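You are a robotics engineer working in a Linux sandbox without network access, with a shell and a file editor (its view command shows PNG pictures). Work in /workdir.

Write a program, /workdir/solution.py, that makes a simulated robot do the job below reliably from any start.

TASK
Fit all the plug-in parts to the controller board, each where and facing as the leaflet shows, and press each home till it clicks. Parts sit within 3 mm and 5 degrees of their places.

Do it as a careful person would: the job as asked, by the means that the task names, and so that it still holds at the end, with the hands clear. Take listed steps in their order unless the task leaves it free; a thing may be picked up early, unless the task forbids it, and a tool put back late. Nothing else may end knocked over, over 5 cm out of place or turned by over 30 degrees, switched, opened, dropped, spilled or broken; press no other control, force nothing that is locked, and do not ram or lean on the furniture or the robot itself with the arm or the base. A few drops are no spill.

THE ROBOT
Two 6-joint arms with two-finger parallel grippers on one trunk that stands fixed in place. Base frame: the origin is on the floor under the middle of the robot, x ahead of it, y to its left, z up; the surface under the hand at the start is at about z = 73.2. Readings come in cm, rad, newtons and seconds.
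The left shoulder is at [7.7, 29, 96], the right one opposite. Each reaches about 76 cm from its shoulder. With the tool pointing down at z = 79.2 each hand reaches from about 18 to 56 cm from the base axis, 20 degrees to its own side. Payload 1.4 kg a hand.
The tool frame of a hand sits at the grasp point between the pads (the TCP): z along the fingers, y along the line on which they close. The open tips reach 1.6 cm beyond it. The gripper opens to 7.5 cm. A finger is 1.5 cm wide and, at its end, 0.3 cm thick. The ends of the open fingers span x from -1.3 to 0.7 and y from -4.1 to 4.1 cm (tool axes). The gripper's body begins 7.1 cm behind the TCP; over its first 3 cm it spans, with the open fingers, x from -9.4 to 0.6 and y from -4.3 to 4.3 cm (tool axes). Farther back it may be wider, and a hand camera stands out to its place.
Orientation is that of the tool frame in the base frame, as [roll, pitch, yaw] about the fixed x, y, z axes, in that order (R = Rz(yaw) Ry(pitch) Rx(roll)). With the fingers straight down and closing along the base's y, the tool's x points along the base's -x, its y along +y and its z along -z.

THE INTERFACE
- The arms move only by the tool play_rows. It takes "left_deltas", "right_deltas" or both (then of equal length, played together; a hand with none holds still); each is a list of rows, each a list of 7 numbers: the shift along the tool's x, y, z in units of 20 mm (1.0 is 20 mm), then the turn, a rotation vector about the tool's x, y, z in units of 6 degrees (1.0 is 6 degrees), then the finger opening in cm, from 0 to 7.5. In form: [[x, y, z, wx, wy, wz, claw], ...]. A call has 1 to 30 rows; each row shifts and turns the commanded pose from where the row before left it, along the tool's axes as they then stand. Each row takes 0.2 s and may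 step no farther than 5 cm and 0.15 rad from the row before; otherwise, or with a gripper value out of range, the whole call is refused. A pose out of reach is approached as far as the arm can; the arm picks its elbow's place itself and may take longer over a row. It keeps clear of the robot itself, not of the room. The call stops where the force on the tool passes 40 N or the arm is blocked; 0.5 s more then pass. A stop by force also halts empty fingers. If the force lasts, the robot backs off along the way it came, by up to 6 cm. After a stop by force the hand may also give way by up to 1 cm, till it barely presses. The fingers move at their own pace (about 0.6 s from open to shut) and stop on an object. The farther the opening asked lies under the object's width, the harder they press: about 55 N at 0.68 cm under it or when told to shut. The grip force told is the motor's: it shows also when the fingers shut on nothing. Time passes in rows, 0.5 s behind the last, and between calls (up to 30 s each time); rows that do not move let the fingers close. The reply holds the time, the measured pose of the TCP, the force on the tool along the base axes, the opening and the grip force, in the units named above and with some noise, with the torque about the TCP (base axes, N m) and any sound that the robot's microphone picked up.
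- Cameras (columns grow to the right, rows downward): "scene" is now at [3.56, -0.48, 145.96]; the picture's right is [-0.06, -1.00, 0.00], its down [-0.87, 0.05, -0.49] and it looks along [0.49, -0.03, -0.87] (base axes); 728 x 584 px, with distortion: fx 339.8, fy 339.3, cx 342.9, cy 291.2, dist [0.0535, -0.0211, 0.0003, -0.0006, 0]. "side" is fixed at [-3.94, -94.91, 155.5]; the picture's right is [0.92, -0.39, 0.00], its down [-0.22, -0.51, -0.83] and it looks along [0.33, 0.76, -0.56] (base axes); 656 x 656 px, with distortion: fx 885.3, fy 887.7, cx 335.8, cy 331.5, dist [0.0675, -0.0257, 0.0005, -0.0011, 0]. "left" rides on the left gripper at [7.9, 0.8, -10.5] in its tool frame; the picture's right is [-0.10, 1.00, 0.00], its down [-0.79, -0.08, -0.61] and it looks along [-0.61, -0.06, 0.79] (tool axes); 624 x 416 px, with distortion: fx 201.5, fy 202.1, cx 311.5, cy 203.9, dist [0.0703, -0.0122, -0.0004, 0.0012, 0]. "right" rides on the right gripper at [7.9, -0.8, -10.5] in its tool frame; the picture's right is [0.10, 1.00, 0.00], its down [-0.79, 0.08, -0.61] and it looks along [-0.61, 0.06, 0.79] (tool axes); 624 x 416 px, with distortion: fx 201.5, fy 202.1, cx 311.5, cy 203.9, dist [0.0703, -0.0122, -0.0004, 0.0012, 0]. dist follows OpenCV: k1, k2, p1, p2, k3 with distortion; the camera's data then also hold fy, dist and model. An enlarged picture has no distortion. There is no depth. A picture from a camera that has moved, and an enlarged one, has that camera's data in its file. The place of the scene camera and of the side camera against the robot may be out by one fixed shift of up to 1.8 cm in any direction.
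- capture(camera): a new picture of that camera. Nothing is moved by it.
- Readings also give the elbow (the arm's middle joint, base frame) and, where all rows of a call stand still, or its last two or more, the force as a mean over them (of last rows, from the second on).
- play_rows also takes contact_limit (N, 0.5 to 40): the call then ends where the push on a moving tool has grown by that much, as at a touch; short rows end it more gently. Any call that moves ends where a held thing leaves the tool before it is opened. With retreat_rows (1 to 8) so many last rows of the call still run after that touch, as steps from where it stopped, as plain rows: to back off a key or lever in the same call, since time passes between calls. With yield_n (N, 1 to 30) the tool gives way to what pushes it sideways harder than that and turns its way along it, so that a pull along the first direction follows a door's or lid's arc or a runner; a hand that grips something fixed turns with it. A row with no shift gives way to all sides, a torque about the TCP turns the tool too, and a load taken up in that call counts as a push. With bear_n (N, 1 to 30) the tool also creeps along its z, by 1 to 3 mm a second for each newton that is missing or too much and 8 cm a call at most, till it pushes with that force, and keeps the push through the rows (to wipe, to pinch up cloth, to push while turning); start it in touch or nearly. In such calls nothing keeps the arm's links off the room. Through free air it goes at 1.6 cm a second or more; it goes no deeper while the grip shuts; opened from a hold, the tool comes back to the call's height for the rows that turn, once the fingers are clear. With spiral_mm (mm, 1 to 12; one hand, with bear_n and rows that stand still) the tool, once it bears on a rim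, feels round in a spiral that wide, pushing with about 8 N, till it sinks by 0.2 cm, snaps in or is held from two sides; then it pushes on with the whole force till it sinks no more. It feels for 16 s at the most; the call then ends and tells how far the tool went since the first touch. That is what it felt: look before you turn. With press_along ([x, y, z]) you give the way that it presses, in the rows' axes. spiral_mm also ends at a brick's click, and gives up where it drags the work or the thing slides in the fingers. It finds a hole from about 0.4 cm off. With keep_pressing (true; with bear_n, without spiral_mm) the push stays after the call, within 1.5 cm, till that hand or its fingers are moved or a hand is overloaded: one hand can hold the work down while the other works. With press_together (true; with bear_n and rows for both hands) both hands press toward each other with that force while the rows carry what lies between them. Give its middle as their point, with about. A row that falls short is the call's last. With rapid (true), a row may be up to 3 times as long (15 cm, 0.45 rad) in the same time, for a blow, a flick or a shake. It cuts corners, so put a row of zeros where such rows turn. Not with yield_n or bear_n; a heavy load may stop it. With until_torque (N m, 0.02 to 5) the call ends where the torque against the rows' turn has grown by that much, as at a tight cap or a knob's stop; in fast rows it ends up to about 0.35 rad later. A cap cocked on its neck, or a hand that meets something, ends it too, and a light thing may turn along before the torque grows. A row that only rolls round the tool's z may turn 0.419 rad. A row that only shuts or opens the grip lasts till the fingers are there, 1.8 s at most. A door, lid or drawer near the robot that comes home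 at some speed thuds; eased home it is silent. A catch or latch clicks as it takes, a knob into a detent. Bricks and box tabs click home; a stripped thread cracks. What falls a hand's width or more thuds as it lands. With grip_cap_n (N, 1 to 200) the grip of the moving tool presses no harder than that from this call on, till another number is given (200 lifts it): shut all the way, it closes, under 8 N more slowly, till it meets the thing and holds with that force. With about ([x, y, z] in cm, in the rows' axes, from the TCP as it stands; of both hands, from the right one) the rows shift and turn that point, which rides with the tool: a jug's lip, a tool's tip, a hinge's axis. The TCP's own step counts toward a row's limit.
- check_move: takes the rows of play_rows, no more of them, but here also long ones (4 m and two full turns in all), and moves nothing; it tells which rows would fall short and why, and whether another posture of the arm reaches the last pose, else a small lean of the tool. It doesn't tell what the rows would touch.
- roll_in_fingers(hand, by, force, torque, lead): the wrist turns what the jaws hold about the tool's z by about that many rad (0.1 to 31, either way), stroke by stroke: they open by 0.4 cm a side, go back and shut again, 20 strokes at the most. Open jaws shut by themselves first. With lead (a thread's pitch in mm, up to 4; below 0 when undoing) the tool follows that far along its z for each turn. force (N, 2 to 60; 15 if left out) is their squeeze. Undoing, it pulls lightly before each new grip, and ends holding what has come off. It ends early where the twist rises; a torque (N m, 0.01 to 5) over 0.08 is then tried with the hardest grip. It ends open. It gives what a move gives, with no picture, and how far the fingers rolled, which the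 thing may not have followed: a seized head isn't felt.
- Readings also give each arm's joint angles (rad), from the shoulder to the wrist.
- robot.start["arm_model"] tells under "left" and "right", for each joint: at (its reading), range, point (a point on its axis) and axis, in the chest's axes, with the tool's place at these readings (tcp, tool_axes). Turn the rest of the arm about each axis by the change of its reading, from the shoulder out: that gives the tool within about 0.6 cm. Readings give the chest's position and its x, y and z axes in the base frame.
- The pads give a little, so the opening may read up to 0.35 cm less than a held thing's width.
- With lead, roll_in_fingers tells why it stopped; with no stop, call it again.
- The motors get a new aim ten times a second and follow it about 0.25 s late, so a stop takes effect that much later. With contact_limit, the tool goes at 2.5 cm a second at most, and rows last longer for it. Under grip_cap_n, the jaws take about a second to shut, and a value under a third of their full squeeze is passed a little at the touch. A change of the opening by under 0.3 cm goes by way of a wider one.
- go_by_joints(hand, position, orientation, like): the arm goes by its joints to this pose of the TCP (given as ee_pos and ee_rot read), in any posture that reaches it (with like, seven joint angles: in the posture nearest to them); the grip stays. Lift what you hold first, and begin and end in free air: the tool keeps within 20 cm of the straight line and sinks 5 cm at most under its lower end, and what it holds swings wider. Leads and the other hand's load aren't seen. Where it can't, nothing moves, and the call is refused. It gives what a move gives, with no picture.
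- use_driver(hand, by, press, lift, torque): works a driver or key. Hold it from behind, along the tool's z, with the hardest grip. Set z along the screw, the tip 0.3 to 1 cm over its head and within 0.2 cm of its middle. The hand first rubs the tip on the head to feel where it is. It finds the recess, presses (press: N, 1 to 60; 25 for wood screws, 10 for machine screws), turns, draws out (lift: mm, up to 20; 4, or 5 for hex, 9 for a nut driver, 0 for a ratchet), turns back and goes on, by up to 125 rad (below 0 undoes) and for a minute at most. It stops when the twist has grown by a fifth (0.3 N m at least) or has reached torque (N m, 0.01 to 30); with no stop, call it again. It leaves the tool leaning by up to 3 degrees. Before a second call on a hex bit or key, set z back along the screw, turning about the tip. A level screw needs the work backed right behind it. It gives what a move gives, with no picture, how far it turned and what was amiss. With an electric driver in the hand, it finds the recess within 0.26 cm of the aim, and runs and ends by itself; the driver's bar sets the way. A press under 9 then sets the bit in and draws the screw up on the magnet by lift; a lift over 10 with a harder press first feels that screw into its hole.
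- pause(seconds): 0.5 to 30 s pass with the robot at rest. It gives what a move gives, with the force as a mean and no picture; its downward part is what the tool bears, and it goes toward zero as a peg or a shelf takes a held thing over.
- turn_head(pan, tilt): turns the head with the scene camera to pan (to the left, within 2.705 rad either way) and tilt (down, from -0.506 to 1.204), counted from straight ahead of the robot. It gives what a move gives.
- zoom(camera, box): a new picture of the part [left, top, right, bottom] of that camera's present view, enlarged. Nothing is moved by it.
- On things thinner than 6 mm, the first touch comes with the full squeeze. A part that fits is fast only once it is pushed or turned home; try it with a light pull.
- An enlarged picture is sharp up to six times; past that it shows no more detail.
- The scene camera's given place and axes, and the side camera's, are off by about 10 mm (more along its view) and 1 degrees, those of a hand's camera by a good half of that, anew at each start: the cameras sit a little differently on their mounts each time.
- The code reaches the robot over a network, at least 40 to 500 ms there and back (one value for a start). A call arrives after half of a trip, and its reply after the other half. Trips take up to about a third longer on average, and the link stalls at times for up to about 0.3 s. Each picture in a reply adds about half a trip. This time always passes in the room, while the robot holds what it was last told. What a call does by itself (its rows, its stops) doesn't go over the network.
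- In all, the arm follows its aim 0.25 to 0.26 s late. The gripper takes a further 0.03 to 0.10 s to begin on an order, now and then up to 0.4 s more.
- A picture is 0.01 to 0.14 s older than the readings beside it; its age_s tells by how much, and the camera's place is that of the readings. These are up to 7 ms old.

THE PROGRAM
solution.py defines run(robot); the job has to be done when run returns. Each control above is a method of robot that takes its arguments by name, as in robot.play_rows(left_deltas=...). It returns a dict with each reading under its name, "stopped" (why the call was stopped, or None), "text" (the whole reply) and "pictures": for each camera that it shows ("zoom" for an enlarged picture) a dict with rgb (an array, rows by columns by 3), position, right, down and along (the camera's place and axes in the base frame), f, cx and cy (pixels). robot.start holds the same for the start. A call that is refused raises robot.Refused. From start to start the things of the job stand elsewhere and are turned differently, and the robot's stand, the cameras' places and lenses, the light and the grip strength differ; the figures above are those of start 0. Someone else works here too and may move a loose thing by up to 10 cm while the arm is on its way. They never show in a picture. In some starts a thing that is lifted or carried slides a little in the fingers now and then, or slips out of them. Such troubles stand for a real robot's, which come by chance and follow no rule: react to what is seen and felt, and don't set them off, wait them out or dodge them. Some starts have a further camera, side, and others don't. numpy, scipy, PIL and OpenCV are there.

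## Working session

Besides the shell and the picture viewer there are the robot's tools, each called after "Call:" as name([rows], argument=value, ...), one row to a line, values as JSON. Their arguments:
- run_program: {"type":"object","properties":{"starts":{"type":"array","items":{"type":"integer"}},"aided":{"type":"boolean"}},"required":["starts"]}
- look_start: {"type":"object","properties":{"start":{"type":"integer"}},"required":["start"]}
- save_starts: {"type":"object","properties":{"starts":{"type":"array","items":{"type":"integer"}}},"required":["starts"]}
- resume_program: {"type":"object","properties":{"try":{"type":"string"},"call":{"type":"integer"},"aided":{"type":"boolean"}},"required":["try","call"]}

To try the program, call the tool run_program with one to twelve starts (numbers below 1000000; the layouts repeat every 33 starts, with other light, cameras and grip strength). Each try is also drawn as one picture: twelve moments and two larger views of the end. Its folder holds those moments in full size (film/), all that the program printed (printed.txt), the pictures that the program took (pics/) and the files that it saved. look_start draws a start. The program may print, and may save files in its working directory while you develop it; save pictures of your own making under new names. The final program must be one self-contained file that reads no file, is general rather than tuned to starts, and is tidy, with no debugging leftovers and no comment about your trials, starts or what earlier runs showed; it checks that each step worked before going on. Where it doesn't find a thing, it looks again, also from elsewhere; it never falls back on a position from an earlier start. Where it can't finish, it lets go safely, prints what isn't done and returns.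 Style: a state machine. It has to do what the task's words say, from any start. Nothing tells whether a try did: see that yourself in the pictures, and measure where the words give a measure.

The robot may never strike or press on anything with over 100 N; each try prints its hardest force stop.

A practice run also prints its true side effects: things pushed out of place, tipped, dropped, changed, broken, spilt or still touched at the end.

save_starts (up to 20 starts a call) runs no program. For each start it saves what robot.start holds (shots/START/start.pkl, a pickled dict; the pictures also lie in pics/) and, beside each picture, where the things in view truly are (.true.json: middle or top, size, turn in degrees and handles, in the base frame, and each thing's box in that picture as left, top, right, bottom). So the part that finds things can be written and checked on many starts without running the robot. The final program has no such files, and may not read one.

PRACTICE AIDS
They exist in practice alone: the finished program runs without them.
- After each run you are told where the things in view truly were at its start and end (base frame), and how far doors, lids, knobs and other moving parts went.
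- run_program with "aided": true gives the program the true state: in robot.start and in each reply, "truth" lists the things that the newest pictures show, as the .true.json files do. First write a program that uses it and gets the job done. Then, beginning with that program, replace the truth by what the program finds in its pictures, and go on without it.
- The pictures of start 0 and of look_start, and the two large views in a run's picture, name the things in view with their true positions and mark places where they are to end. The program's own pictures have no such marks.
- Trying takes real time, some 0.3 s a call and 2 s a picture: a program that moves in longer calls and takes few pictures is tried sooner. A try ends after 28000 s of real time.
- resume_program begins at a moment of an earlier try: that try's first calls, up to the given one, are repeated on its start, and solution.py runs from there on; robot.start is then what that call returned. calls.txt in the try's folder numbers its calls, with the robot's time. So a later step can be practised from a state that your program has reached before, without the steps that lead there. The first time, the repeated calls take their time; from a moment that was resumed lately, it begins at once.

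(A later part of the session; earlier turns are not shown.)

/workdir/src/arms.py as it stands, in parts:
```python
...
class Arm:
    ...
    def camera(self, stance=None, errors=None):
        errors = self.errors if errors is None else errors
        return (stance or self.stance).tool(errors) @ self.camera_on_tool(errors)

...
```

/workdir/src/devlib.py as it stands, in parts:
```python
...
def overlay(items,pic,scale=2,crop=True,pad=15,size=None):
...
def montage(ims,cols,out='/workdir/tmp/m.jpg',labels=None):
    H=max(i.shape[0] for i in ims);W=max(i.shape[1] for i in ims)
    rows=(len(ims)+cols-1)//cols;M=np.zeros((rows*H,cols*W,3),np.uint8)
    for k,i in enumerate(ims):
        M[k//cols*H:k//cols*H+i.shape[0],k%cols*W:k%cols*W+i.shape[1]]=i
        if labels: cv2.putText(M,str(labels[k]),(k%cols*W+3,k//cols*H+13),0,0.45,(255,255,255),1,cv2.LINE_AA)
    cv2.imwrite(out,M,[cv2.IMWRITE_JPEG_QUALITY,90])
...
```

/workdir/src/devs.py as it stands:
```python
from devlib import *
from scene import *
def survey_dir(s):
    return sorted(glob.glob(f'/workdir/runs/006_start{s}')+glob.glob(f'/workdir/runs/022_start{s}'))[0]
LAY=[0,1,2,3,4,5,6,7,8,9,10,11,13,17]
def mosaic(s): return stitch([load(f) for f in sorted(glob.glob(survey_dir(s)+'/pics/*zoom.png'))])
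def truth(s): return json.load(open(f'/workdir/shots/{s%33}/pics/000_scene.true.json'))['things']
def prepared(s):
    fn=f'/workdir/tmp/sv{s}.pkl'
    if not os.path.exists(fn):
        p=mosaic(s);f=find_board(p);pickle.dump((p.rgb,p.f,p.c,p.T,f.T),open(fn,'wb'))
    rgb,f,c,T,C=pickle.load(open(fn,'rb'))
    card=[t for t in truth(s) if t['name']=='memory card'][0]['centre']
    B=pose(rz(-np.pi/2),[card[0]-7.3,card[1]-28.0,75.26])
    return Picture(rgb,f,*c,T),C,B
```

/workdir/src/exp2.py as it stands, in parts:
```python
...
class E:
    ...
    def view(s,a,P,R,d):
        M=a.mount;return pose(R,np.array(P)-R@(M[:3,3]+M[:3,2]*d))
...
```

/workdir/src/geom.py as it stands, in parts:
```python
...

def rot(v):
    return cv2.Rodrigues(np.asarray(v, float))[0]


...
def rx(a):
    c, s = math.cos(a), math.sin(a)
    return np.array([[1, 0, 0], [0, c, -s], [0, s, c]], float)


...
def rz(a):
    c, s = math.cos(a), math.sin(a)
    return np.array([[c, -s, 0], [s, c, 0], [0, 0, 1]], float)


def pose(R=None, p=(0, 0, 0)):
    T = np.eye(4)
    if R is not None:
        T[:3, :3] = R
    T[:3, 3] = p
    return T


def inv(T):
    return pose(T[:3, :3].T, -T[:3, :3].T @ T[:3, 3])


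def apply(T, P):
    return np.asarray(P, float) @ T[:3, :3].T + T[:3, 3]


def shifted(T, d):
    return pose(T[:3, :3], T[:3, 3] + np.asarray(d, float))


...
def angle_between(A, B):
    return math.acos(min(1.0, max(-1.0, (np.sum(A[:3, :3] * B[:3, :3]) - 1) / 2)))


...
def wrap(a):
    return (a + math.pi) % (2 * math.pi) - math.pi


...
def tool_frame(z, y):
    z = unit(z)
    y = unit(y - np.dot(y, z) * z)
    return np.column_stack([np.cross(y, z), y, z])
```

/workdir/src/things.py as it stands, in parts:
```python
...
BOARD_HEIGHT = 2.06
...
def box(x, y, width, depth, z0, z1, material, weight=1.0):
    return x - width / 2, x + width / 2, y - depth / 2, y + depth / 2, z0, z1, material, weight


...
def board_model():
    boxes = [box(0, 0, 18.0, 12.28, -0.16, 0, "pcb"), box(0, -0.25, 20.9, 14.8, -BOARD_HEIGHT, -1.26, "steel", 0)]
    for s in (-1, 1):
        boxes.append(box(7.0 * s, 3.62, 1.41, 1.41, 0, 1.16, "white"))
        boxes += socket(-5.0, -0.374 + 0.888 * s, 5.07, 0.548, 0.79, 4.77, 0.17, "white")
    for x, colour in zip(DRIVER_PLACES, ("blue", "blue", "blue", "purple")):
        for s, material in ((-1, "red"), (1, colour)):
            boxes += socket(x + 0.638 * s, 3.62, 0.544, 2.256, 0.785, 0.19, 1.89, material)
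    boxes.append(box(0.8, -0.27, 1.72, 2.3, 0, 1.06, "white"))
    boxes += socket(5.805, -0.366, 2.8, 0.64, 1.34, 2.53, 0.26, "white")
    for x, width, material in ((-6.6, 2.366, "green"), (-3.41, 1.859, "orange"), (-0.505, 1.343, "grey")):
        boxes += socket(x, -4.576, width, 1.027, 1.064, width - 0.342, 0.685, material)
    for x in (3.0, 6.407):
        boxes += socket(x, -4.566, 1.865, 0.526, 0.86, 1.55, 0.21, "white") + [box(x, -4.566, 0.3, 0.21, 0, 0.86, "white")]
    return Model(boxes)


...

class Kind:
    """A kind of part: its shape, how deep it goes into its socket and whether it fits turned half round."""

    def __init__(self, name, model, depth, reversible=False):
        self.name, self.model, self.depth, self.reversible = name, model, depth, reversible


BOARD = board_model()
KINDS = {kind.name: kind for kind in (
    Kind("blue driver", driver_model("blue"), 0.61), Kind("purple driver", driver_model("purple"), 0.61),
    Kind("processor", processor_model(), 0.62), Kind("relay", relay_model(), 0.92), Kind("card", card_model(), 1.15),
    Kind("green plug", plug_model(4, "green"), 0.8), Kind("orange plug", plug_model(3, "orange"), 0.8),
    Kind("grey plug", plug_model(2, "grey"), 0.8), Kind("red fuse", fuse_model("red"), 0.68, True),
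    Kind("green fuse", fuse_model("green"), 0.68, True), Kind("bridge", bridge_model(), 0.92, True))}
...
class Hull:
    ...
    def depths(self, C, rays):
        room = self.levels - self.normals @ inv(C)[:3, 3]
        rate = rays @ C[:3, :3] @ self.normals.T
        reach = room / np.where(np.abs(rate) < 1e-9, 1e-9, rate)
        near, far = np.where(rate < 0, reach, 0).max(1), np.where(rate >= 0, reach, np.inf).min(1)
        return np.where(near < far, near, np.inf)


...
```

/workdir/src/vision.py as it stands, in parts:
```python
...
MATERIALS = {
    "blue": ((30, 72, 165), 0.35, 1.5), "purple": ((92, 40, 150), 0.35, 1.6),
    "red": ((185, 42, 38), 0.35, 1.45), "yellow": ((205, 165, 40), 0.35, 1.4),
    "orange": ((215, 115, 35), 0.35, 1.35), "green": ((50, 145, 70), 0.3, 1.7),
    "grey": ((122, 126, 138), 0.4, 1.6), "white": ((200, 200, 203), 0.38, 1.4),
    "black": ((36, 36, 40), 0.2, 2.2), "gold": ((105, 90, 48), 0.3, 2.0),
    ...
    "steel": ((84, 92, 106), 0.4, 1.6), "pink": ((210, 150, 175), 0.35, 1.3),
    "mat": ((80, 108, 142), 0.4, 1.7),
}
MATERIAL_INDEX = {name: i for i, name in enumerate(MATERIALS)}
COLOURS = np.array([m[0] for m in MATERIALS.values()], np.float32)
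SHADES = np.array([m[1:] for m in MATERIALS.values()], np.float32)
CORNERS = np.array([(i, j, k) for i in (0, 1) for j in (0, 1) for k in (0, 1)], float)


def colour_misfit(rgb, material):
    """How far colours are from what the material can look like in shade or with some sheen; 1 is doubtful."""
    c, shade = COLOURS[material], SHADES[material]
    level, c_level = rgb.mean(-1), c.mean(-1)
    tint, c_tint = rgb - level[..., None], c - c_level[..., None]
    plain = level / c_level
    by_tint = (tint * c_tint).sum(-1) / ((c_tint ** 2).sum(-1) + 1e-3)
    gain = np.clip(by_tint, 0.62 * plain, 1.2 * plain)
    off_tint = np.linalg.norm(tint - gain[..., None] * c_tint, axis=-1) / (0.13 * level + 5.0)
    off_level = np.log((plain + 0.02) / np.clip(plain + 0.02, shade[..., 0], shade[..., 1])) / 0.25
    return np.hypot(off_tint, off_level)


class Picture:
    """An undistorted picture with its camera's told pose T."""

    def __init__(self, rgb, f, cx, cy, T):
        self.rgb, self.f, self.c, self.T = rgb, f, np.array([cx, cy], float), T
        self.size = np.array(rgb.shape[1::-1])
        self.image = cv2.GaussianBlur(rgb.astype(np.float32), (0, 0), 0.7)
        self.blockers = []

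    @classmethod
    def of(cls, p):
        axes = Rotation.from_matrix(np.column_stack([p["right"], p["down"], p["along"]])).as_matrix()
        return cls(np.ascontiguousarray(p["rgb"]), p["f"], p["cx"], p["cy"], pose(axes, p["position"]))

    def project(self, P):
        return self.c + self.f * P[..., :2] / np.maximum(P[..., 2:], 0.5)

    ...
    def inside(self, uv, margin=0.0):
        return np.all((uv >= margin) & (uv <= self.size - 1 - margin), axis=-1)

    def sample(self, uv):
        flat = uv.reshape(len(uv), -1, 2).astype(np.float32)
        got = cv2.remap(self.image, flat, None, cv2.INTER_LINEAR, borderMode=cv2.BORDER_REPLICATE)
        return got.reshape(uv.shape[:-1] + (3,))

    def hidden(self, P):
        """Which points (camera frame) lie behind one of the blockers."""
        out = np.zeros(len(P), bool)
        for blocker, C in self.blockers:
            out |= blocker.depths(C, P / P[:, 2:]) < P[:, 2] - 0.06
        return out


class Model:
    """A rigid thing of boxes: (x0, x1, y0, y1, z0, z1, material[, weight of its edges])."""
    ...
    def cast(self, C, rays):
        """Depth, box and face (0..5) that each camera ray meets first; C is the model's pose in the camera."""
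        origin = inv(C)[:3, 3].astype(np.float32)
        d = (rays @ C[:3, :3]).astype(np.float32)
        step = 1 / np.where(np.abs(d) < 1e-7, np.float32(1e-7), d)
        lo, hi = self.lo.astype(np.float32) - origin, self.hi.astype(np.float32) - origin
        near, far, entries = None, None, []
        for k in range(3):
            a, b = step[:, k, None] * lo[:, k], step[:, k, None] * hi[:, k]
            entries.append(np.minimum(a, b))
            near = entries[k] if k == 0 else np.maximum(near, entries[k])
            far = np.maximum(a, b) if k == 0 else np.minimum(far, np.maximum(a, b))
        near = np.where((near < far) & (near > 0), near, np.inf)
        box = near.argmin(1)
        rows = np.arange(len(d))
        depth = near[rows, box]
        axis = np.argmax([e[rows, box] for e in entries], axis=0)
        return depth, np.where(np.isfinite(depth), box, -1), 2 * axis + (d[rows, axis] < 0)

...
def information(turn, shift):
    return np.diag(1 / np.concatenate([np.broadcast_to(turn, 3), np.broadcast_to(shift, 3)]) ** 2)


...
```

View /workdir/tmp/m.jpg

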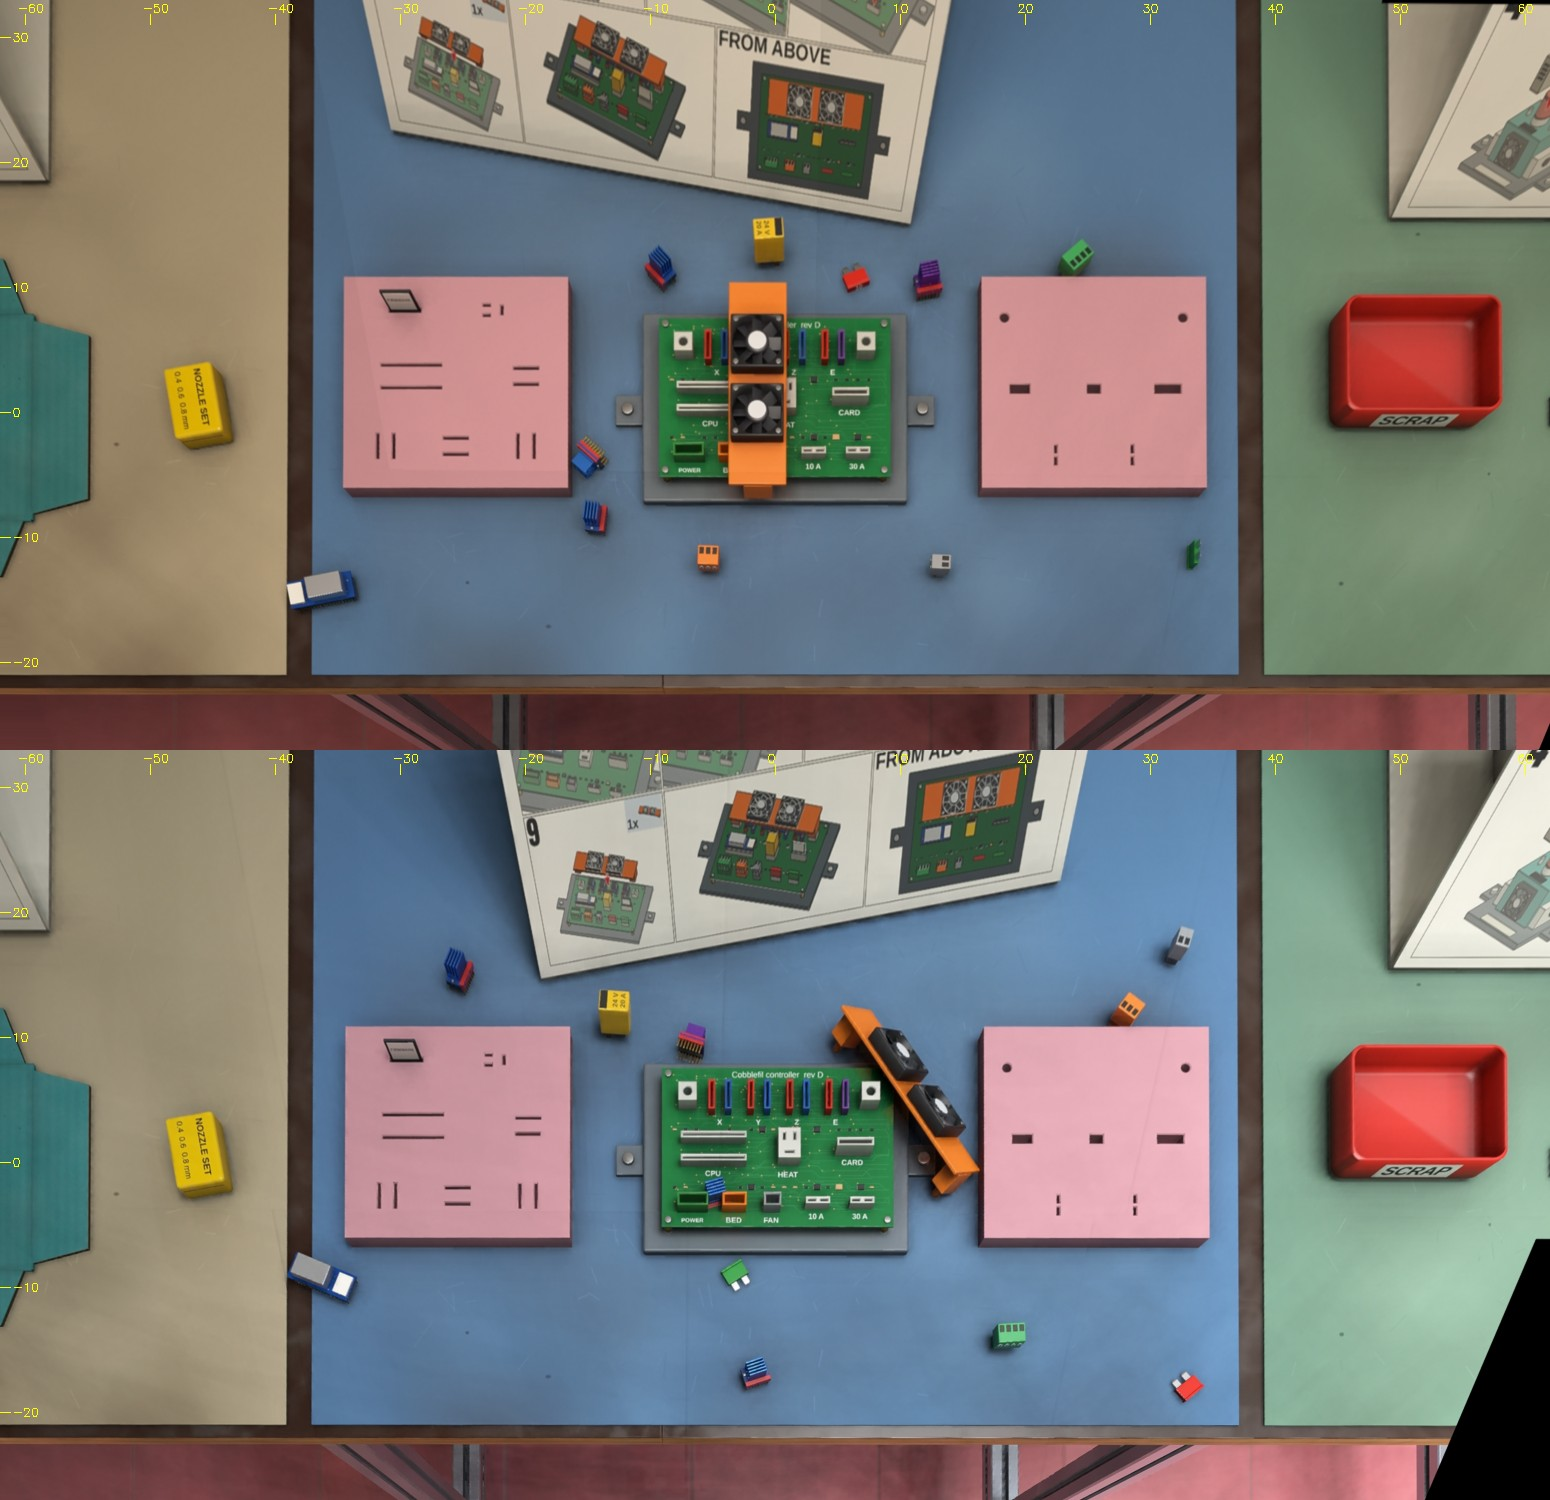

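```bash
cd /workdir
python3 - <<'E'
s=open('src/vision.py').read()
a=s.index('def colour_misfit');b=s.index('class Picture')
s=s[:a]+'''def tint_misfit(rgb, colour, shade):
    """How far colours are from what a colour can look like in shade or with some sheen; 1 is doubtful."""
    level, own_level = rgb @ GREY, colour @ GREY + 1e-3
    tint, own_tint = rgb - level[..., None], colour - own_level[..., None]
    plain = level / own_level
    by_tint = dot(tint, own_tint) / (dot(own_tint, own_tint) + 1e-3)
    rest = tint - np.clip(by_tint, 0.62 * plain, 1.2 * plain)[..., None] * own_tint
    off_level = np.log((plain + 0.02) / np.clip(plain + 0.02, shade[..., 0], shade[..., 1])) / 0.25
    return np.sqrt(dot(rest, rest) / (0.13 * level + 5.0) ** 2 + off_level ** 2)


def colour_misfit(rgb, material):
    return tint_misfit(rgb, COLOURS[material], SHADES[material])


'''+s[b:]
s=s.replace('''CORNERS = np''','''GREY = np.full(3, 1 / 3, np.float32)
CORNERS = np''')
s=s.replace('''    def __init__(self, rgb, f, cx, cy, T):
        self.rgb, self.f, self.c, self.T = rgb, f, np.array([cx, cy], float), T
        self.size = np.array(rgb.shape[1::-1])
        self.image = cv2.GaussianBlur(rgb.astype(np.float32), (0, 0), 0.7)
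        self.blockers = []
''','''    def __init__(self, rgb, f, cx, cy, T):
        self.rgb, self.f, self.c, self.T = rgb, f, np.array([cx, cy], float), T
        self.size = np.array(rgb.shape[1::-1])
        self.blockers = []
        self.balance(1.0)

    def balance(self, gains):
        self.image = cv2.GaussianBlur(self.rgb * np.float32(gains), (0, 0), 0.7)
        self.backdrop = None
''')
s=s.replace('''    "mat": ((80, 108, 142), 0.4, 1.7),
''','''    "wood": ((72, 56, 48), 0.4, 1.7),
''')
open('src/vision.py','w').write(s)
s=open('src/geom.py').read()
s=s.replace('''def rot(v):''','''def dot(a, b):
    return np.einsum("...i,...i->...", a, b)


def rot(v):''')
open('src/geom.py','w').write(s)
s=open('src/things.py').read()
s=s.replace('''    for s in (-1, 1):
        boxes.append(box(7.0 * s, 3.62, 1.41, 1.41, 0, 1.16, "white"))
''','''    for s in (-1, 1):
        boxes += [box(11.6 * s, -0.25, 2.3, 2.4, -BOARD_HEIGHT, -1.7, "steel", 0),
                  box(11.75 * s, -0.25, 0.9, 0.9, -1.7, -1.35, "silver", 0), box(7.0 * s, 3.62, 1.41, 1.41, 0, 1.16, "white")]
''')
s=s.replace('''        self.name, self.model, self.depth, self.reversible = name, model, depth, reversible
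''','''        self.name, self.model, self.depth, self.reversible = name, model, depth, reversible
        areas = np.sort(model.hi - model.lo, axis=1)[:, 1:].prod(1)
        self.colour = np.bincount(model.material, areas).argmax()
        self.rests = resting_turns(model)
''')
s=s.replace('''class Kind:''','''def resting_turns(model):
    """The turns that lay a model on each side on which it can lie."""
    volumes = (model.hi - model.lo).prod(1)
    middle = volumes @ (model.lo + model.hi) / 2 / volumes.sum()
    planes = ConvexHull(model.corners).equations
    gaps = -(planes[:, :3] @ middle + planes[:, 3])
    downs = [np.array([0.0, 0.0, -1.0])]
    for k in np.argsort(gaps):
        down = planes[k, :3]
        if (gaps[k] * planes[:, :3] @ down - gaps).max() < 1e-6 and max(down @ d for d in downs) < 0.98:
            downs.append(down)
    return [tool_frame(-down, np.eye(3)[1 if abs(down[1]) < 0.7 else 2]).T for down in downs]


class Kind:''')
open('src/things.py','w').write(s)
E
cat >> src/scene.py <<'E'


def white_gains(picture, C):
    """The colour gains that bring the board's white parts to their usual shade; None if too few are in view."""
    uv = grid(np.zeros(2), picture.size, 3).reshape(-1, 2)
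    uv = uv[within(picture, BOARD, C, uv)]
    rays = picture.rays(uv)
    depth, hit, face = BOARD.cast(C, rays)
    white = (hit >= 0) & (BOARD.material[hit] == MATERIAL_INDEX["white"]) & (face == 5)
    white[white] = ~picture.hidden(rays[white] * depth[white, None])
    if white.sum() < 40:
        return None
    u, v = uv[white].astype(int).T
    rgb = picture.rgb[v, u].astype(float)
    level = rgb.sum(1)
    return 200 / np.median(rgb[(level >= np.percentile(level, 55)) & (level <= np.percentile(level, 90))], axis=0)


def grid(low, high, step):
    return np.stack(np.meshgrid(*(np.arange(a, b, step) for a, b in zip(low, high))), -1)


def within(picture, model, C, uv):
    corners = picture.project(apply(C, model.outline))
    return np.all((uv >= corners.min(0)) & (uv <= corners.max(0)), axis=-1)


class Relief:
    """A map of the greatest height over each spot of the table."""

    LOW, SHAPE, CELL = np.array([5.0, -68.0]), (820, 1360), 0.1

    def __init__(self, heights):
        self.heights, self.grown = heights, {}

    def with_things(self, things):
        heights = self.heights.copy()
        for thing in things:
            window, tops = thing.tops()
            np.maximum(heights[window], tops, out=heights[window])
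        return Relief(heights)

    def at(self, P, margin=0.0):
        """The greatest height within a margin of each point."""
        if margin not in self.grown:
            n = 2 * round(margin / self.CELL) + 1
            self.grown[margin] = cv2.dilate(self.heights, cv2.getStructuringElement(cv2.MORPH_ELLIPSE, (n, n)))
        cells = ((P[..., :2] - self.LOW) / self.CELL).astype(int)
        return self.grown[margin][np.clip(cells[..., 0], 0, self.SHAPE[0] - 1), np.clip(cells[..., 1], 0, self.SHAPE[1] - 1)]


class Thing:
    """A model at a pose T."""

    def __init__(self, model, T):
        self.model, self.T, self.mapped = model, T, (None,)

    @property
    def middle(self):
        return apply(self.T, self.model.centre)

    def tops(self):
        """The window of the relief map that the thing covers, and its heights there."""
        if self.mapped[0] is not self.T:
            cells = (apply(self.T, self.model.outline)[:, :2] - Relief.LOW) / Relief.CELL
            low, high = (np.clip(c, 0, Relief.SHAPE).astype(int) for c in (cells.min(0), cells.max(0) + 1))
            spots = Relief.LOW + (grid(low, high, 1).transpose(1, 0, 2) + 0.5) * Relief.CELL
            eye = self.middle + (0, 0, 500)
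            rays = np.concatenate([(spots - eye[:2]) / 500, -np.ones(spots.shape[:2] + (1,))], -1)
            depth = self.model.depths(shifted(self.T, -eye), rays.reshape(-1, 3)).reshape(spots.shape[:2])
            self.mapped = self.T, np.s_[low[0]:high[0], low[1]:high[1]], (eye[2] - depth).astype(np.float32)
        return self.mapped[1:]


class Bench:
    """What stands still: the table, the board, and the foams, trays and leaflets around it."""

    FOAM_HEIGHT, CLUTTER_HEIGHT, LEAFLET_LEAN, CELL = 1.5, 3.0, 0.32, 0.2

    def __init__(self, picture, camera, board):
        self.board, self.table = Thing(BOARD, board), board[2, 3] - BOARD_HEIGHT
        self.view = picture, camera
        self.foams = self.blocks("pink", 60, self.FOAM_HEIGHT)
        self.others = (self.blocks("red", 25, self.CLUTTER_HEIGHT) + self.blocks("yellow", 16, self.CLUTTER_HEIGHT) +
                       self.leaflets())
        self.things = [self.board] + self.foams + self.others
        self.relief = Relief(np.full(Relief.SHAPE, self.table, np.float32)).with_things(self.things)

    def from_above(self, height):
        high = Relief.LOW + np.array(Relief.SHAPE) * Relief.CELL
        return from_above(*self.view, self.table + height, Relief.LOW, high, self.CELL)

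    def regions(self, mask, least_area):
        """The corners (base frame) of the hulls around a mask's large regions."""
        mask = cv2.morphologyEx(mask.astype(np.uint8), cv2.MORPH_OPEN, np.ones((3, 3)))
        outlines = cv2.findContours(mask, cv2.RETR_EXTERNAL, cv2.CHAIN_APPROX_SIMPLE)[0]
        return [Relief.LOW + (cv2.approxPolyDP(cv2.convexHull(c), 1.0, True)[:, 0, ::-1] + 0.5) * self.CELL
                for c in outlines if cv2.contourArea(c) * self.CELL ** 2 > least_area]

    def blocks(self, material, least_area, height):
        found = []
        mask = colour_misfit(self.from_above(0.8 * height), MATERIAL_INDEX[material]) < 1.0
        for corners in self.regions(mask, least_area):
            middle, size, turn = cv2.minAreaRect(corners.astype(np.float32))
            if middle[0] > self.board.T[0, 3] - 18 and max(size) < 30:
                model = Model([box(0, 0, size[0] + self.CELL, size[1] + self.CELL, 0, height, material)])
                found.append(Thing(model, pose(rz(math.radians(turn)), (*middle, self.table))))
        return found

    def leaflets(self):
        rgb = self.from_above(0)
        found = []
        for corners in self.regions((rgb.min(2) > 110) & (np.ptp(rgb, axis=2) < 0.13 * rgb.max(2)), 60):
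            edges = [(a, b) for a, b in zip(corners, np.roll(corners, 1, axis=0))
                     if abs(b[1] - a[1]) > 1.5 * abs(b[0] - a[0]) and self.board.T[0, 3] < (a[0] + b[0]) / 2 < corners[:, 0].mean()]
            if edges:
                a, b = sorted(max(edges, key=lambda e: abs(e[1][1] - e[0][1])), key=lambda p: -p[1])
                R = rz(math.atan2(b[1] - a[1], b[0] - a[0])) @ rx(-self.LEAFLET_LEAN)
                model = Model([box(0, 0.4, np.linalg.norm(b - a) + 1.5, 1.4, 0, 29, "white")])
                found.append(Thing(model, pose(R, (*(a + b) / 2, self.table))))
        return found
E
python3 - <<'E'
s=open('/workdir/src/vision.py').read()
s=s.replace('''        origin = inv(C)[:3, 3].astype(np.float32)
''','''        if len(rays) > 8000:
            return tuple(map(np.concatenate, zip(self.cast(C, rays[:8000]), self.cast(C, rays[8000:]))))
        origin = inv(C)[:3, 3].astype(np.float32)
''')
open('/workdir/src/vision.py','w').write(s)
E
cat >> src/devs.py <<'E'
def bench_of(s):
    p,C,B=prepared(s);p.balance(white_gains(p,C));cam=B@inv(C)
    return p,cam,Bench(p,cam,B)
E
cat > tmp/d3.py <<'E'
import sys,time;sys.path.insert(0,'/workdir/src')
from devs import *
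for k in KINDS.values(): print(k.name,list(MATERIALS)[k.colour],[(-R[2]).round(2).tolist() for R in k.rests])
for s in LAY:
    t=time.time();p,cam,b=bench_of(s);Bi=inv(b.board.T)
    print(s,'%.1f'%(time.time()-t),' | '.join('%s %.1f %.1f (%.1fx%.1f) %.0f'%(list(MATERIALS)[t.model.material[0]][:2],*(Bi@t.T)[:2,3],*(t.model.high-t.model.low)[:2],np.degrees(np.arctan2(*(Bi@t.T)[1::-1,0]))) for t in b.things[1:]))
E
python3 tmp/d3.py
```

```text
blue driver blue [[0.0, 0.0, -1.0], [1.0, 0.0, 0.04], [-0.96, -0.0, 0.29], [0.03, 0.97, 0.24], [0.03, -0.97, 0.24], [-0.0, -0.0, 1.0]]
purple driver purple [[0.0, 0.0, -1.0], [1.0, 0.0, 0.04], [-0.96, -0.0, 0.29], [0.03, 0.97, 0.24], [0.03, -0.97, 0.24], [-0.0, -0.0, 1.0]]
processor blue [[0.0, 0.0, -1.0], [-0.0, -0.0, 1.0], [0.0, -0.96, 0.28], [-0.0, 0.96, 0.28], [-0.97, 0.0, -0.26], [0.97, -0.0, -0.26]]
relay yellow [[0.0, 0.0, -1.0], [1.0, -0.0, -0.0], [-1.0, -0.0, -0.0], [0.0, 1.0, -0.0], [0.0, -1.0, 0.0], [0.0, -0.0, 1.0]]
card black [[0.0, 0.0, -1.0], [0.0, -1.0, 0.0], [0.0, 1.0, -0.0], [1.0, -0.0, -0.0], [-1.0, -0.0, -0.0], [-0.0, -0.0, 1.0]]
green plug green [[0.0, 0.0, -1.0], [-0.0, 1.0, -0.0], [0.0, -1.0, -0.03], [0.0, -0.0, 1.0], [-0.0, -0.81, -0.59], [1.0, -0.0, 0.0], [-1.0, -0.0, -0.0]]
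orange plug orange [[0.0, 0.0, -1.0], [-0.0, 1.0, -0.0], [0.0, -1.0, -0.03], [1.0, -0.0, 0.0], [-1.0, -0.0, -0.0], [0.0, -0.0, 1.0], [-0.0, -0.81, -0.59]]
grey plug grey [[0.0, 0.0, -1.0], [-1.0, -0.0, -0.0], [1.0, -0.0, 0.0], [-0.0, 1.0, -0.0], [0.0, -1.0, -0.03], [0.0, -0.0, 1.0], [-0.0, -0.81, -0.59]]
red fuse red [[0.0, 0.0, -1.0], [-0.0, -1.0, -0.04], [-0.0, 1.0, -0.04], [0.0, 0.0, 1.0], [1.0, 0.0, -0.01], [-1.0, 0.0, -0.01]]
green fuse green [[0.0, 0.0, -1.0], [-0.0, -1.0, -0.04], [-0.0, 1.0, -0.04], [0.0, 0.0, 1.0], [1.0, 0.0, -0.01], [-1.0, 0.0, -0.01]]
bridge orange [[0.0, 0.0, -1.0], [0.0, 0.0, 1.0], [-0.0, -0.86, -0.51], [-0.0, 0.86, -0.51], [0.0, -0.98, 0.21], [-0.0, 0.98, 0.21], [0.0, -1.0, 0.0], [-0.0, 1.0, 0.0], [1.0, 0.0, 0.0], [-1.0, -0.0, -0.0]]
0 4.4 pi 53.6 27.2 (13.8x26.9) 163 | pi -25.0 1.4 (17.4x18.0) 90 | pi 25.1 1.4 (17.8x17.4) 180 | re 49.6 2.7 (10.2x13.4) 91 | ye -44.6 -0.9 (6.5x4.5) 98 | wh -10.4 16.2 (43.7x1.4) -1 | wh 53.8 15.9 (9.7x1.4) 1
1 4.8 pi 55.6 26.4 (23.8x14.8) 90 | pi -62.6 20.8 (29.4x20.8) 90 | pi -25.0 1.3 (17.2x18.0) 90 | pi 25.0 1.4 (18.0x17.4) 180 | re 49.7 2.5 (10.2x13.6) 91 | ye -44.8 -0.7 (6.5x4.5) 97 | wh -65.8 18.8 (15.7x1.4) 0 | wh -2.7 20.9 (42.7x1.4) -14 | wh 56.4 15.8 (14.5x1.4) 0
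2 6.0 pi 52.9 24.5 (17.8x9.2) 91 | pi -44.8 12.7 (20.5x14.5) 93 | pi -25.0 1.4 (17.0x18.4) 90 | pi 25.1 1.4 (17.8x17.0) 180 | pi -41.6 -9.6 (6.5x18.6) 179 | re 49.4 2.7 (9.6x12.8) 90 | ye -52.6 -1.6 (6.5x21.1) 97 | wh 9.1 18.6 (43.5x1.4) 2 | wh 58.4 15.6 (18.9x1.4) 0
3 0.9 pi 55.6 23.3 (14.8x17.6) 180 | pi -25.1 1.4 (17.4x17.8) 90 | pi 25.2 1.3 (17.8x17.4) 179 | re 49.5 2.5 (10.2x13.6) 91 | ye -44.7 -0.9 (6.3x4.4) 99 | wh -65.8 18.8 (15.7x1.4) 0 | wh 56.4 15.8 (14.5x1.4) 0 | wh 3.7 19.0 (40.2x1.4) 11
4 4.7 pi 58.1 22.7 (20.0x16.2) 179 | pi -25.1 1.4 (17.4x17.8) 90 | pi 25.0 1.4 (18.0x17.4) 180 | re 49.5 2.7 (10.2x13.6) 91 | ye -44.6 -0.8 (6.4x4.5) 97 | wh 1.8 17.9 (43.5x1.4) -6 | wh 58.9 15.8 (19.5x1.4) 0
5 4.3 pi 58.1 28.5 (19.8x27.6) 180 | pi -25.0 1.4 (17.0x18.0) 90 | pi 25.0 1.5 (18.0x17.2) 180 | pi -62.5 -16.2 (11.0x9.8) 180 | re 49.6 2.7 (9.8x13.4) 91 | ye -44.7 -0.6 (6.3x4.5) 99 | wh -63.3 18.6 (10.7x1.4) 0 | wh -1.8 20.1 (43.5x1.4) 10 | wh 58.8 15.6 (19.7x1.4) 0
6 3.3 pi 55.5 26.4 (23.8x15.0) 90 | pi -63.6 26.2 (24.6x18.8) 90 | pi -25.0 1.3 (17.2x18.0) 90 | pi 25.0 1.4 (18.4x17.4) 180 | pi -66.9 -17.3 (12.2x7.6) 180 | re 49.6 2.6 (10.0x13.4) 91 | ye -44.7 -0.7 (6.5x4.5) 99 | wh -65.8 18.6 (15.7x1.4) 0 | wh -0.3 19.1 (43.1x1.4) 2 | wh 56.3 15.6 (14.7x1.4) 0
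7 3.6 pi 58.3 23.9 (18.8x20.2) 90 | pi -25.0 1.3 (18.2x17.4) 179 | pi 25.1 1.3 (17.8x17.2) 180 | re 49.2 2.7 (10.0x12.4) 90 | ye -44.6 -0.7 (6.5x4.7) 99 | wh -60.6 18.8 (6.1x1.4) 0 | wh 6.8 20.5 (43.5x1.4) 12 | wh 61.2 15.6 (24.9x1.4) 0
8 5.9 pi 10.2 39.8 (9.4x12.4) 90 | pi 58.1 26.7 (19.8x24.0) 180 | pi -25.1 1.3 (17.2x17.8) 90 | pi 25.1 1.3 (17.8x17.2) 180 | re 49.7 2.6 (10.0x13.3) 91 | ye -44.7 -0.7 (6.5x4.5) 99 | wh -63.0 18.7 (11.3x1.4) 1 | wh -2.8 18.7 (43.6x1.4) -6 | wh 58.8 15.6 (19.7x1.4) 0
9 3.4 pi 53.1 20.6 (9.8x12.2) 180 | pi -25.1 1.3 (17.8x17.6) 180 | pi 25.1 1.3 (17.6x18.2) 90 | re 49.6 2.5 (10.4x13.6) 90 | ye -44.9 -1.0 (6.7x4.3) 97 | wh -68.0 18.8 (21.3x1.4) 0 | wh -8.6 18.1 (38.3x1.4) -14
10 5.9 pi 55.5 26.3 (15.0x23.2) 180 | pi -25.0 1.4 (17.0x18.0) 90 | pi 25.1 1.4 (18.2x17.0) 180 | pi -65.6 -17.0 (14.8x6.6) 180 | re 49.6 2.7 (9.8x13.5) 91 | ye -44.7 -0.6 (6.2x4.5) 99 | wh -65.0 18.7 (14.5x1.4) -1 | wh 1.6 18.4 (42.6x1.4) 4 | wh 56.4 15.6 (14.5x1.4) 0
11 0.7 pi 58.1 23.0 (19.8x17.0) 180 | pi -58.2 23.0 (19.0x19.6) 90 | pi -24.9 1.3 (18.0x17.4) 179 | pi 25.1 1.3 (18.0x17.4) 179 | re 49.6 2.5 (10.0x13.2) 90 | ye -44.5 -0.8 (6.7x4.5) 99 | wh -63.3 18.8 (10.7x1.4) 0 | wh 58.8 15.8 (19.7x1.4) 0 | wh -10.7 19.1 (42.2x1.4) -10
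13 3.9 pi 52.9 23.9 (9.4x18.8) 180 | pi -24.9 1.3 (18.0x17.4) 179 | pi 25.2 1.3 (17.8x17.4) 179 | re 49.3 2.5 (10.0x13.0) 90 | ye -44.7 -0.7 (6.4x4.5) 99 | wh 7.7 20.2 (43.5x1.4) 11 | wh 55.5 15.6 (13.1x1.4) 0
17 4.7 pi -25.1 1.4 (17.4x17.8) 90 | pi 25.0 1.5 (17.4x18.2) 91 | ye -44.8 -0.8 (6.2x4.4) 99 | wh -62.6 18.7 (9.7x1.4) -1 | wh -1.4 15.1 (38.1x1.4) 2
```

```bash
cd /workdir; python3 - <<'E'
s=open('src/scene.py').read()
s=s.replace('''        self.foams = self.blocks("pink", 60, self.FOAM_HEIGHT)
        self.others = (self.blocks("red", 25, self.CLUTTER_HEIGHT) + self.blocks("yellow", 16, self.CLUTTER_HEIGHT) +
                       self.leaflets())
''','''        r, g, b = np.moveaxis(self.from_above(self.FOAM_HEIGHT), 2, 0)
        self.foams = self.blocks((r > 1.22 * g) & (r < 1.7 * g) & (b > g) & (r > 120), "pink", 100, self.FOAM_HEIGHT)
        self.others = (self.blocks((r > 2.2 * g) & (r > 2.2 * b) & (g < 1.4 * b), "red", 25, self.CLUTTER_HEIGHT) +
                       self.blocks((g > 2.2 * b) & (r > g) & (r < 1.45 * g), "yellow", 17, self.CLUTTER_HEIGHT) +
                       self.leaflets())
''')
s=s.replace('''    def blocks(self, material, least_area, height):
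        found = []
        mask = colour_misfit(self.from_above(0.8 * height), MATERIAL_INDEX[material]) < 1.0
''','''    def blocks(self, mask, material, least_area, height):
        found = []
''')
open('src/scene.py','w').write(s)
E
cat > src/finder.py <<'E'
from scene import *

# ---------------------------------------------------------------- finding a part in a picture

ANY_SHADE = np.array([0.35, 1.35], np.float32)
SUNK = 1.05


def likeness(misfit):
    return 1 / (1 + (misfit / 1.1) ** 3)


class Evidence:
    """For a grid over part of a picture: how much better each material explains it than what is known to be there."""

    def __init__(self, picture, camera, low, high, step, known, distance):
        self.picture, self.camera, self.step = picture, camera, step
        self.uv = grid(low, high, step)
        self.rays = picture.rays(self.uv)
        self.rgb = sum(picture.sample(self.uv + 0.25 * step * np.array(d)) for d in ((1, 1), (1, -1), (-1, 1), (-1, -1))) / 4
        self.depth, material = np.full(self.uv.shape[:2], np.inf), np.full(self.uv.shape[:2], -1)
        self.blind = ~picture.inside(self.uv) | (self.rgb.max(2) < 1)
        for thing in known:
            C = inv(camera) @ thing.T
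            near = within(picture, thing.model, C, self.uv)
            if near.any():
                depth, hit, _ = thing.model.cast(C, self.rays[near])
                material[near] = np.where(depth < self.depth[near], thing.model.material[hit], material[near])
                self.depth[near] = np.minimum(depth, self.depth[near])
                if thing.model.radius > 14:
                    self.blind[near] |= np.isfinite(depth)
        for blocker, C in picture.blockers:
            self.blind |= np.isfinite(blocker.depths(C, self.rays.reshape(-1, 3))).reshape(self.blind.shape)
        self.like = {}
        self.usual = np.maximum(self.plainness(picture.f / distance), 0.8 * self.likeness(MATERIAL_INDEX["wood"]))
        self.usual[cv2.erode((material >= 0).astype(np.uint8), np.ones((3, 3))) > 0] = 0
        for m in np.unique(material[material >= 0]):
            near = cv2.dilate((material == m).astype(np.uint8), np.ones((3, 3))) > 0
            self.usual[near] = np.maximum(self.usual[near], likeness(colour_misfit(self.rgb[near], m)))

    def plainness(self, pixels_per_cm):
        """How well the colours agree with the prevailing ones around them."""
        picture = self.picture
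        shrink = int(pixels_per_cm / 3) + 1
        if picture.backdrop is None:
            small = np.minimum(picture.image[shrink // 2::shrink, shrink // 2::shrink], 255).astype(np.uint8)
            padded = cv2.copyMakeBorder(small, *[20] * 4, cv2.BORDER_REFLECT)
            picture.backdrop = cv2.medianBlur(padded, 35)[20:-20, 20:-20].astype(np.float32), shrink
        small, shrink = picture.backdrop
        best = 0.0
        for side in ((0, -4), (7, 4), (-7, 4)):
            around = cv2.remap(small, (self.uv / shrink + side).astype(np.float32), None, cv2.INTER_LINEAR,
                               borderMode=cv2.BORDER_REPLICATE)
            best = np.maximum(best, likeness(1.3 * tint_misfit(self.rgb, around, ANY_SHADE)))
        return best

    def likeness(self, material):
        if material not in self.like:
            self.like[material] = likeness(colour_misfit(self.rgb, material))
        return self.like[material]

    def gain(self, material):
        return np.where(self.blind, 0, self.likeness(material) - np.maximum(self.usual, 0.3)).astype(np.float32)


def spots(evidence, kind, distance, count):
    """The pixels around which most of a part's colour is left unexplained."""
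    sigma = 0.3 * kind.model.radius * evidence.picture.f / distance / evidence.step
    amount = cv2.GaussianBlur(np.maximum(evidence.gain(kind.colour), 0), (0, 0), sigma)
    found, least = [], max(0.2 * amount.max(), 0.02)
    while len(found) < count and amount.max() > least:
        v, u = np.unravel_index(amount.argmax(), amount.shape)
        found.append(evidence.uv[v, u])
        cv2.circle(amount, (int(u), int(v)), int(3.2 * sigma), 0, -1)
    return found


class Sighting:
    """A part's pose in the base frame, with how well its areas and its edges agree with the picture."""

    def __init__(self, T, areas, edges):
        self.T, self.areas, self.edges, self.score = T, areas, edges, areas + edges


class Search:
    """The search for one kind of part around a pixel, in every way that it can lie."""

    def __init__(self, kind, picture, camera, pixel, bench, known):
        self.kind, self.model, self.picture, self.camera, self.known = kind, kind.model, picture, camera, known
        self.ray = camera[:3, :3] @ picture.rays(pixel)
        distance = (bench.table + 1.5 - camera[2, 3]) / self.ray[2]
        self.cell = self.model.radius ** 0.7 / 17
        self.play = int(0.45 * self.model.radius / self.cell)
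        step = self.cell * picture.f / distance
        half = (1.45 * self.model.radius / self.cell + self.play + 4) * step
        self.seen = Evidence(picture, camera, pixel - half, pixel + half, step, known, distance)
        self.gains = np.zeros((len(MATERIALS) + 1,) + self.seen.depth.shape, np.float32)
        for m in np.unique(self.model.material):
            self.gains[m] = self.seen.gain(m)
        self.gains[-1] = -0.7 * np.maximum(self.gains[kind.colour], 0)
        a, b, c = self.model.high - self.model.low
        self.area = (a * b + b * c + a * c) / 3
        self.floors = self.find_floors(bench)

    def on_ray(self, z, ray=None):
        ray = self.ray if ray is None else ray
        return self.camera[:3, 3] + ray * (z - self.camera[2, 3]) / ray[2]

    def find_floors(self, bench):
        """The heights of the surfaces that the part may lie on here."""
        around = grid((-0.8, -0.8), (0.9, 0.9), 0.2).reshape(-1, 2)
        floors = []
        for z in bench.table + np.array([0.0, 0.8, Bench.FOAM_HEIGHT, BOARD_HEIGHT, BOARD_HEIGHT + 0.9]):
            heights = np.concatenate([bench.relief.at(self.on_ray(z + h)[:2] + around) for h in (0.3, 1.2)])
            if np.mean(np.abs(heights - z) < 0.25) > 0.08:
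                floors.append(z)
        return [(z, z > bench.table + 1.2) for z in floors or [bench.table]]

    def rate(self, T, play):
        """How well the areas agree at the best small shift of the pose T, and the pose so shifted."""
        seen, C = self.seen, inv(self.camera) @ T
        corners = (self.picture.project(apply(C, self.model.outline)) - seen.uv[0, 0]) / seen.step
        limits = np.array(seen.depth.shape[::-1]) - play
        (u0, v0), (u1, v1) = (np.clip(c, play, limits).astype(int) for c in (corners.min(0) - 2, corners.max(0) + 4))
        if min(u1 - u0, v1 - v0) < 3:
            return -1.0, T
        depth, hit, _ = self.model.cast(C, seen.rays[v0:v1, u0:u1].reshape(-1, 3))
        depth, hit = depth.reshape(v1 - v0, -1), hit.reshape(v1 - v0, -1)
        v, u = np.nonzero(cv2.dilate((hit >= 0).astype(np.uint8), np.ones((5, 5))))
        material, depth = np.where(hit >= 0, self.model.material[hit], -1)[v, u], np.where(hit >= 0, depth, 0)[v, u]
        shifts = grid((-play, -play), (play + 1, play + 1), 2 if play > 3 else 1).reshape(-1, 2)
        v, u = v + v0 + shifts[:, 1:], u + u0 + shifts[:, :1]
        scores = (self.gains[material, v, u] * (depth < seen.depth[v, u] + 0.05)).sum(1) * self.cell ** 2 / self.area
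        middle = apply(C, self.model.centre)
        ray = self.picture.rays(self.picture.project(middle) + seen.step * shifts[scores.argmax()])
        middle = apply(T, self.model.centre)
        return scores.max(), shifted(T, self.on_ray(middle[2], self.camera[:3, :3] @ ray) - middle)

    def lying(self, R, floor, ray=None):
        """The pose with the turn R, its middle on the ray and its lowest point on the floor."""
        z = floor - ((self.model.corners - self.model.centre) @ R[2]).min()
        return pose(R, self.on_ray(z, ray) - R @ self.model.centre)

    def climb(self, score, T, floor):
        for step in (0.2, 0.2, 0.2, 0.1, 0.1):
            ray = apply(T, self.model.centre) - self.camera[:3, 3]
            tries = [self.rate(self.lying(rot(s * step * axis) @ T[:3, :3], floor, ray), 2) for axis in np.eye(3) for s in (-1, 1)]
            score, T = max(tries + [(score + 0.01, T)], key=lambda t: t[0])
        return T

    def polish(self, T, firm):
        """Fit the edges from the pose T on; firm keeps its tilt."""
        picture, V = self.picture, inv(self.camera)
        blockers, picture.blockers = picture.blockers, picture.blockers + [
            (thing.model, V @ thing.T) for thing in self.known
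            if np.linalg.norm(thing.middle - T[:3, 3]) < thing.model.radius + self.model.radius + 2]
        tilt, first = 0.03 if firm else 0.2, max(2.5, 1.8 * self.seen.step)
        got = fit(self.model, [(picture, self.camera)], T, (first, 0.7 * first, 2.5, 2, 2),
                  (T, information((tilt, tilt, 0.5), (2, 2, 0.15 if firm else 0.4))), max(2.5, self.seen.step))
        picture.blockers = blockers
        return Sighting(got.T, self.rate(got.T, 0)[0], got.support * min(1.0, got.count / 40))

    def best(self, keep=5):
        """The best sightings, the best one first."""
        tries = []
        for k, rest in enumerate(self.kind.rests):
            floors = [z for z, _ in self.floors] + [z - SUNK for z, soft in self.floors if soft and k == 0]
            for floor in floors:
                for yaw in np.arange(0, math.pi * (1 if self.kind.reversible and abs(rest[2, 2]) > 0.9 else 2), math.pi / 9):
                    tries.append((*self.rate(self.lying(rz(yaw) @ rest, floor), self.play), floor))
        tries.sort(key=lambda t: -t[0])
        chosen = []
        for score, T, floor in tries:
            if len(chosen) < keep and all(angle_between(T, c[1]) > 0.6 or abs(floor - c[2]) > 0.5 for c in chosen):
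                chosen.append((*self.rate(T, 2), floor))
        found = [self.polish(T, True) for _, T, _ in chosen]
        if max(s.edges for s in found) < 0.7:
            for sighting in (self.polish(self.climb(*c), False) for c in chosen):
                sighting.score -= 0.06
                found.append(sighting)
        return sorted(found, key=lambda s: -s.score)
E
cat > tmp/d4.py <<'E'
import sys,time;sys.path.insert(0,'/workdir/src')
from devs import *
from finder import *
NAMES={'blue driver':'stepper driver','purple driver':'stepper driver','processor':'processor module','relay':'relay','card':'memory card','bridge':'fan bridge'}
def tname(k): return NAMES.get(k,'terminal plug' if 'plug' in k else 'flat fuse')
ORDER=['bridge','processor','relay','purple driver','blue driver','blue driver','blue driver','green plug','orange plug','grey plug','red fuse','green fuse','card']
if __name__=='__main__':
  ims=[];labels=[]
  for s in map(int,sys.argv[1:]):
    t0=time.time();p,cam,b=bench_of(s);known=list(b.things);tr=truth(s)
    ev=Evidence(p,cam,np.zeros(2),p.size,3,known,85);t1=time.time();out=[]
    for name in ORDER:
        k=KINDS[name];c=[]
        for px in spots(ev,k,85,5 if name=='blue driver' else 3):
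            S=Search(k,p,cam,px,b,known)
            if S.on_ray(b.table)[0]>b.board.T[0,3]-23: c.append(S.best(4)[0])
        c.sort(key=lambda s:-s.score)
        if not c: print('  none',name);continue
        th=Thing(k.model,c[0].T);known.append(th)
        t=min([t for t in tr if t['name']==tname(name)],key=lambda t:np.linalg.norm(th.middle-t['centre']))
        tilt=np.degrees(np.arccos(np.clip(th.T[2,2],-1,1)));yaw=np.degrees(np.arctan2(th.T[1,0],th.T[0,0]))
        d=th.middle-t['centre'];dy=wrap(np.radians(yaw-t['yaw'])*(2 if k.reversible else 1))*57.3/(2 if k.reversible else 1)
        bad=np.linalg.norm(d)>.9 or abs(tilt-t['tilt'])>12 or (abs(dy)>10 and abs(th.T[2,0])<.8)
        if bad: print('  %d %-13s a%.2f e%.2f next %.2f'%(s,name,c[0].areas,c[0].edges,c[1].score if len(c)>1 else 0),d.round(1),'tilt %.0f/%d dyaw %.0f'%(tilt,t['tilt'],dy))
        out.append('%.1f'%c[0].score);ims.append(overlay([(k.model,inv(cam)@th.T)],p,size=120,pad=8));labels.append('%d%s'%(s,'!'*bad))
    print(s,'%.1f %.1f s'%(t1-t0,time.time()-t1),*out)
  montage(ims,13,labels=labels)
E
python3 tmp/d4.py 0 3 && echo ok
```

```text
  0 bridge        a0.01 e0.23 next 0.11 [-3.8  6.7 -0.6] tilt 180/0 dyaw 89Traceback (most recent call last):
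  File "/workdir/tmp/d4.py", line 25, in <module>
    out.append('%.1f'%c[0].score);ims.append(overlay([(k.model,inv(cam)@th.T)],p,size=120,pad=8));labels.append('%d%s'%(s,'!'*bad))
                                                                                                                          ~~~^~~~
TypeError: can't multiply sequence by non-int of type 'numpy.bool'
```

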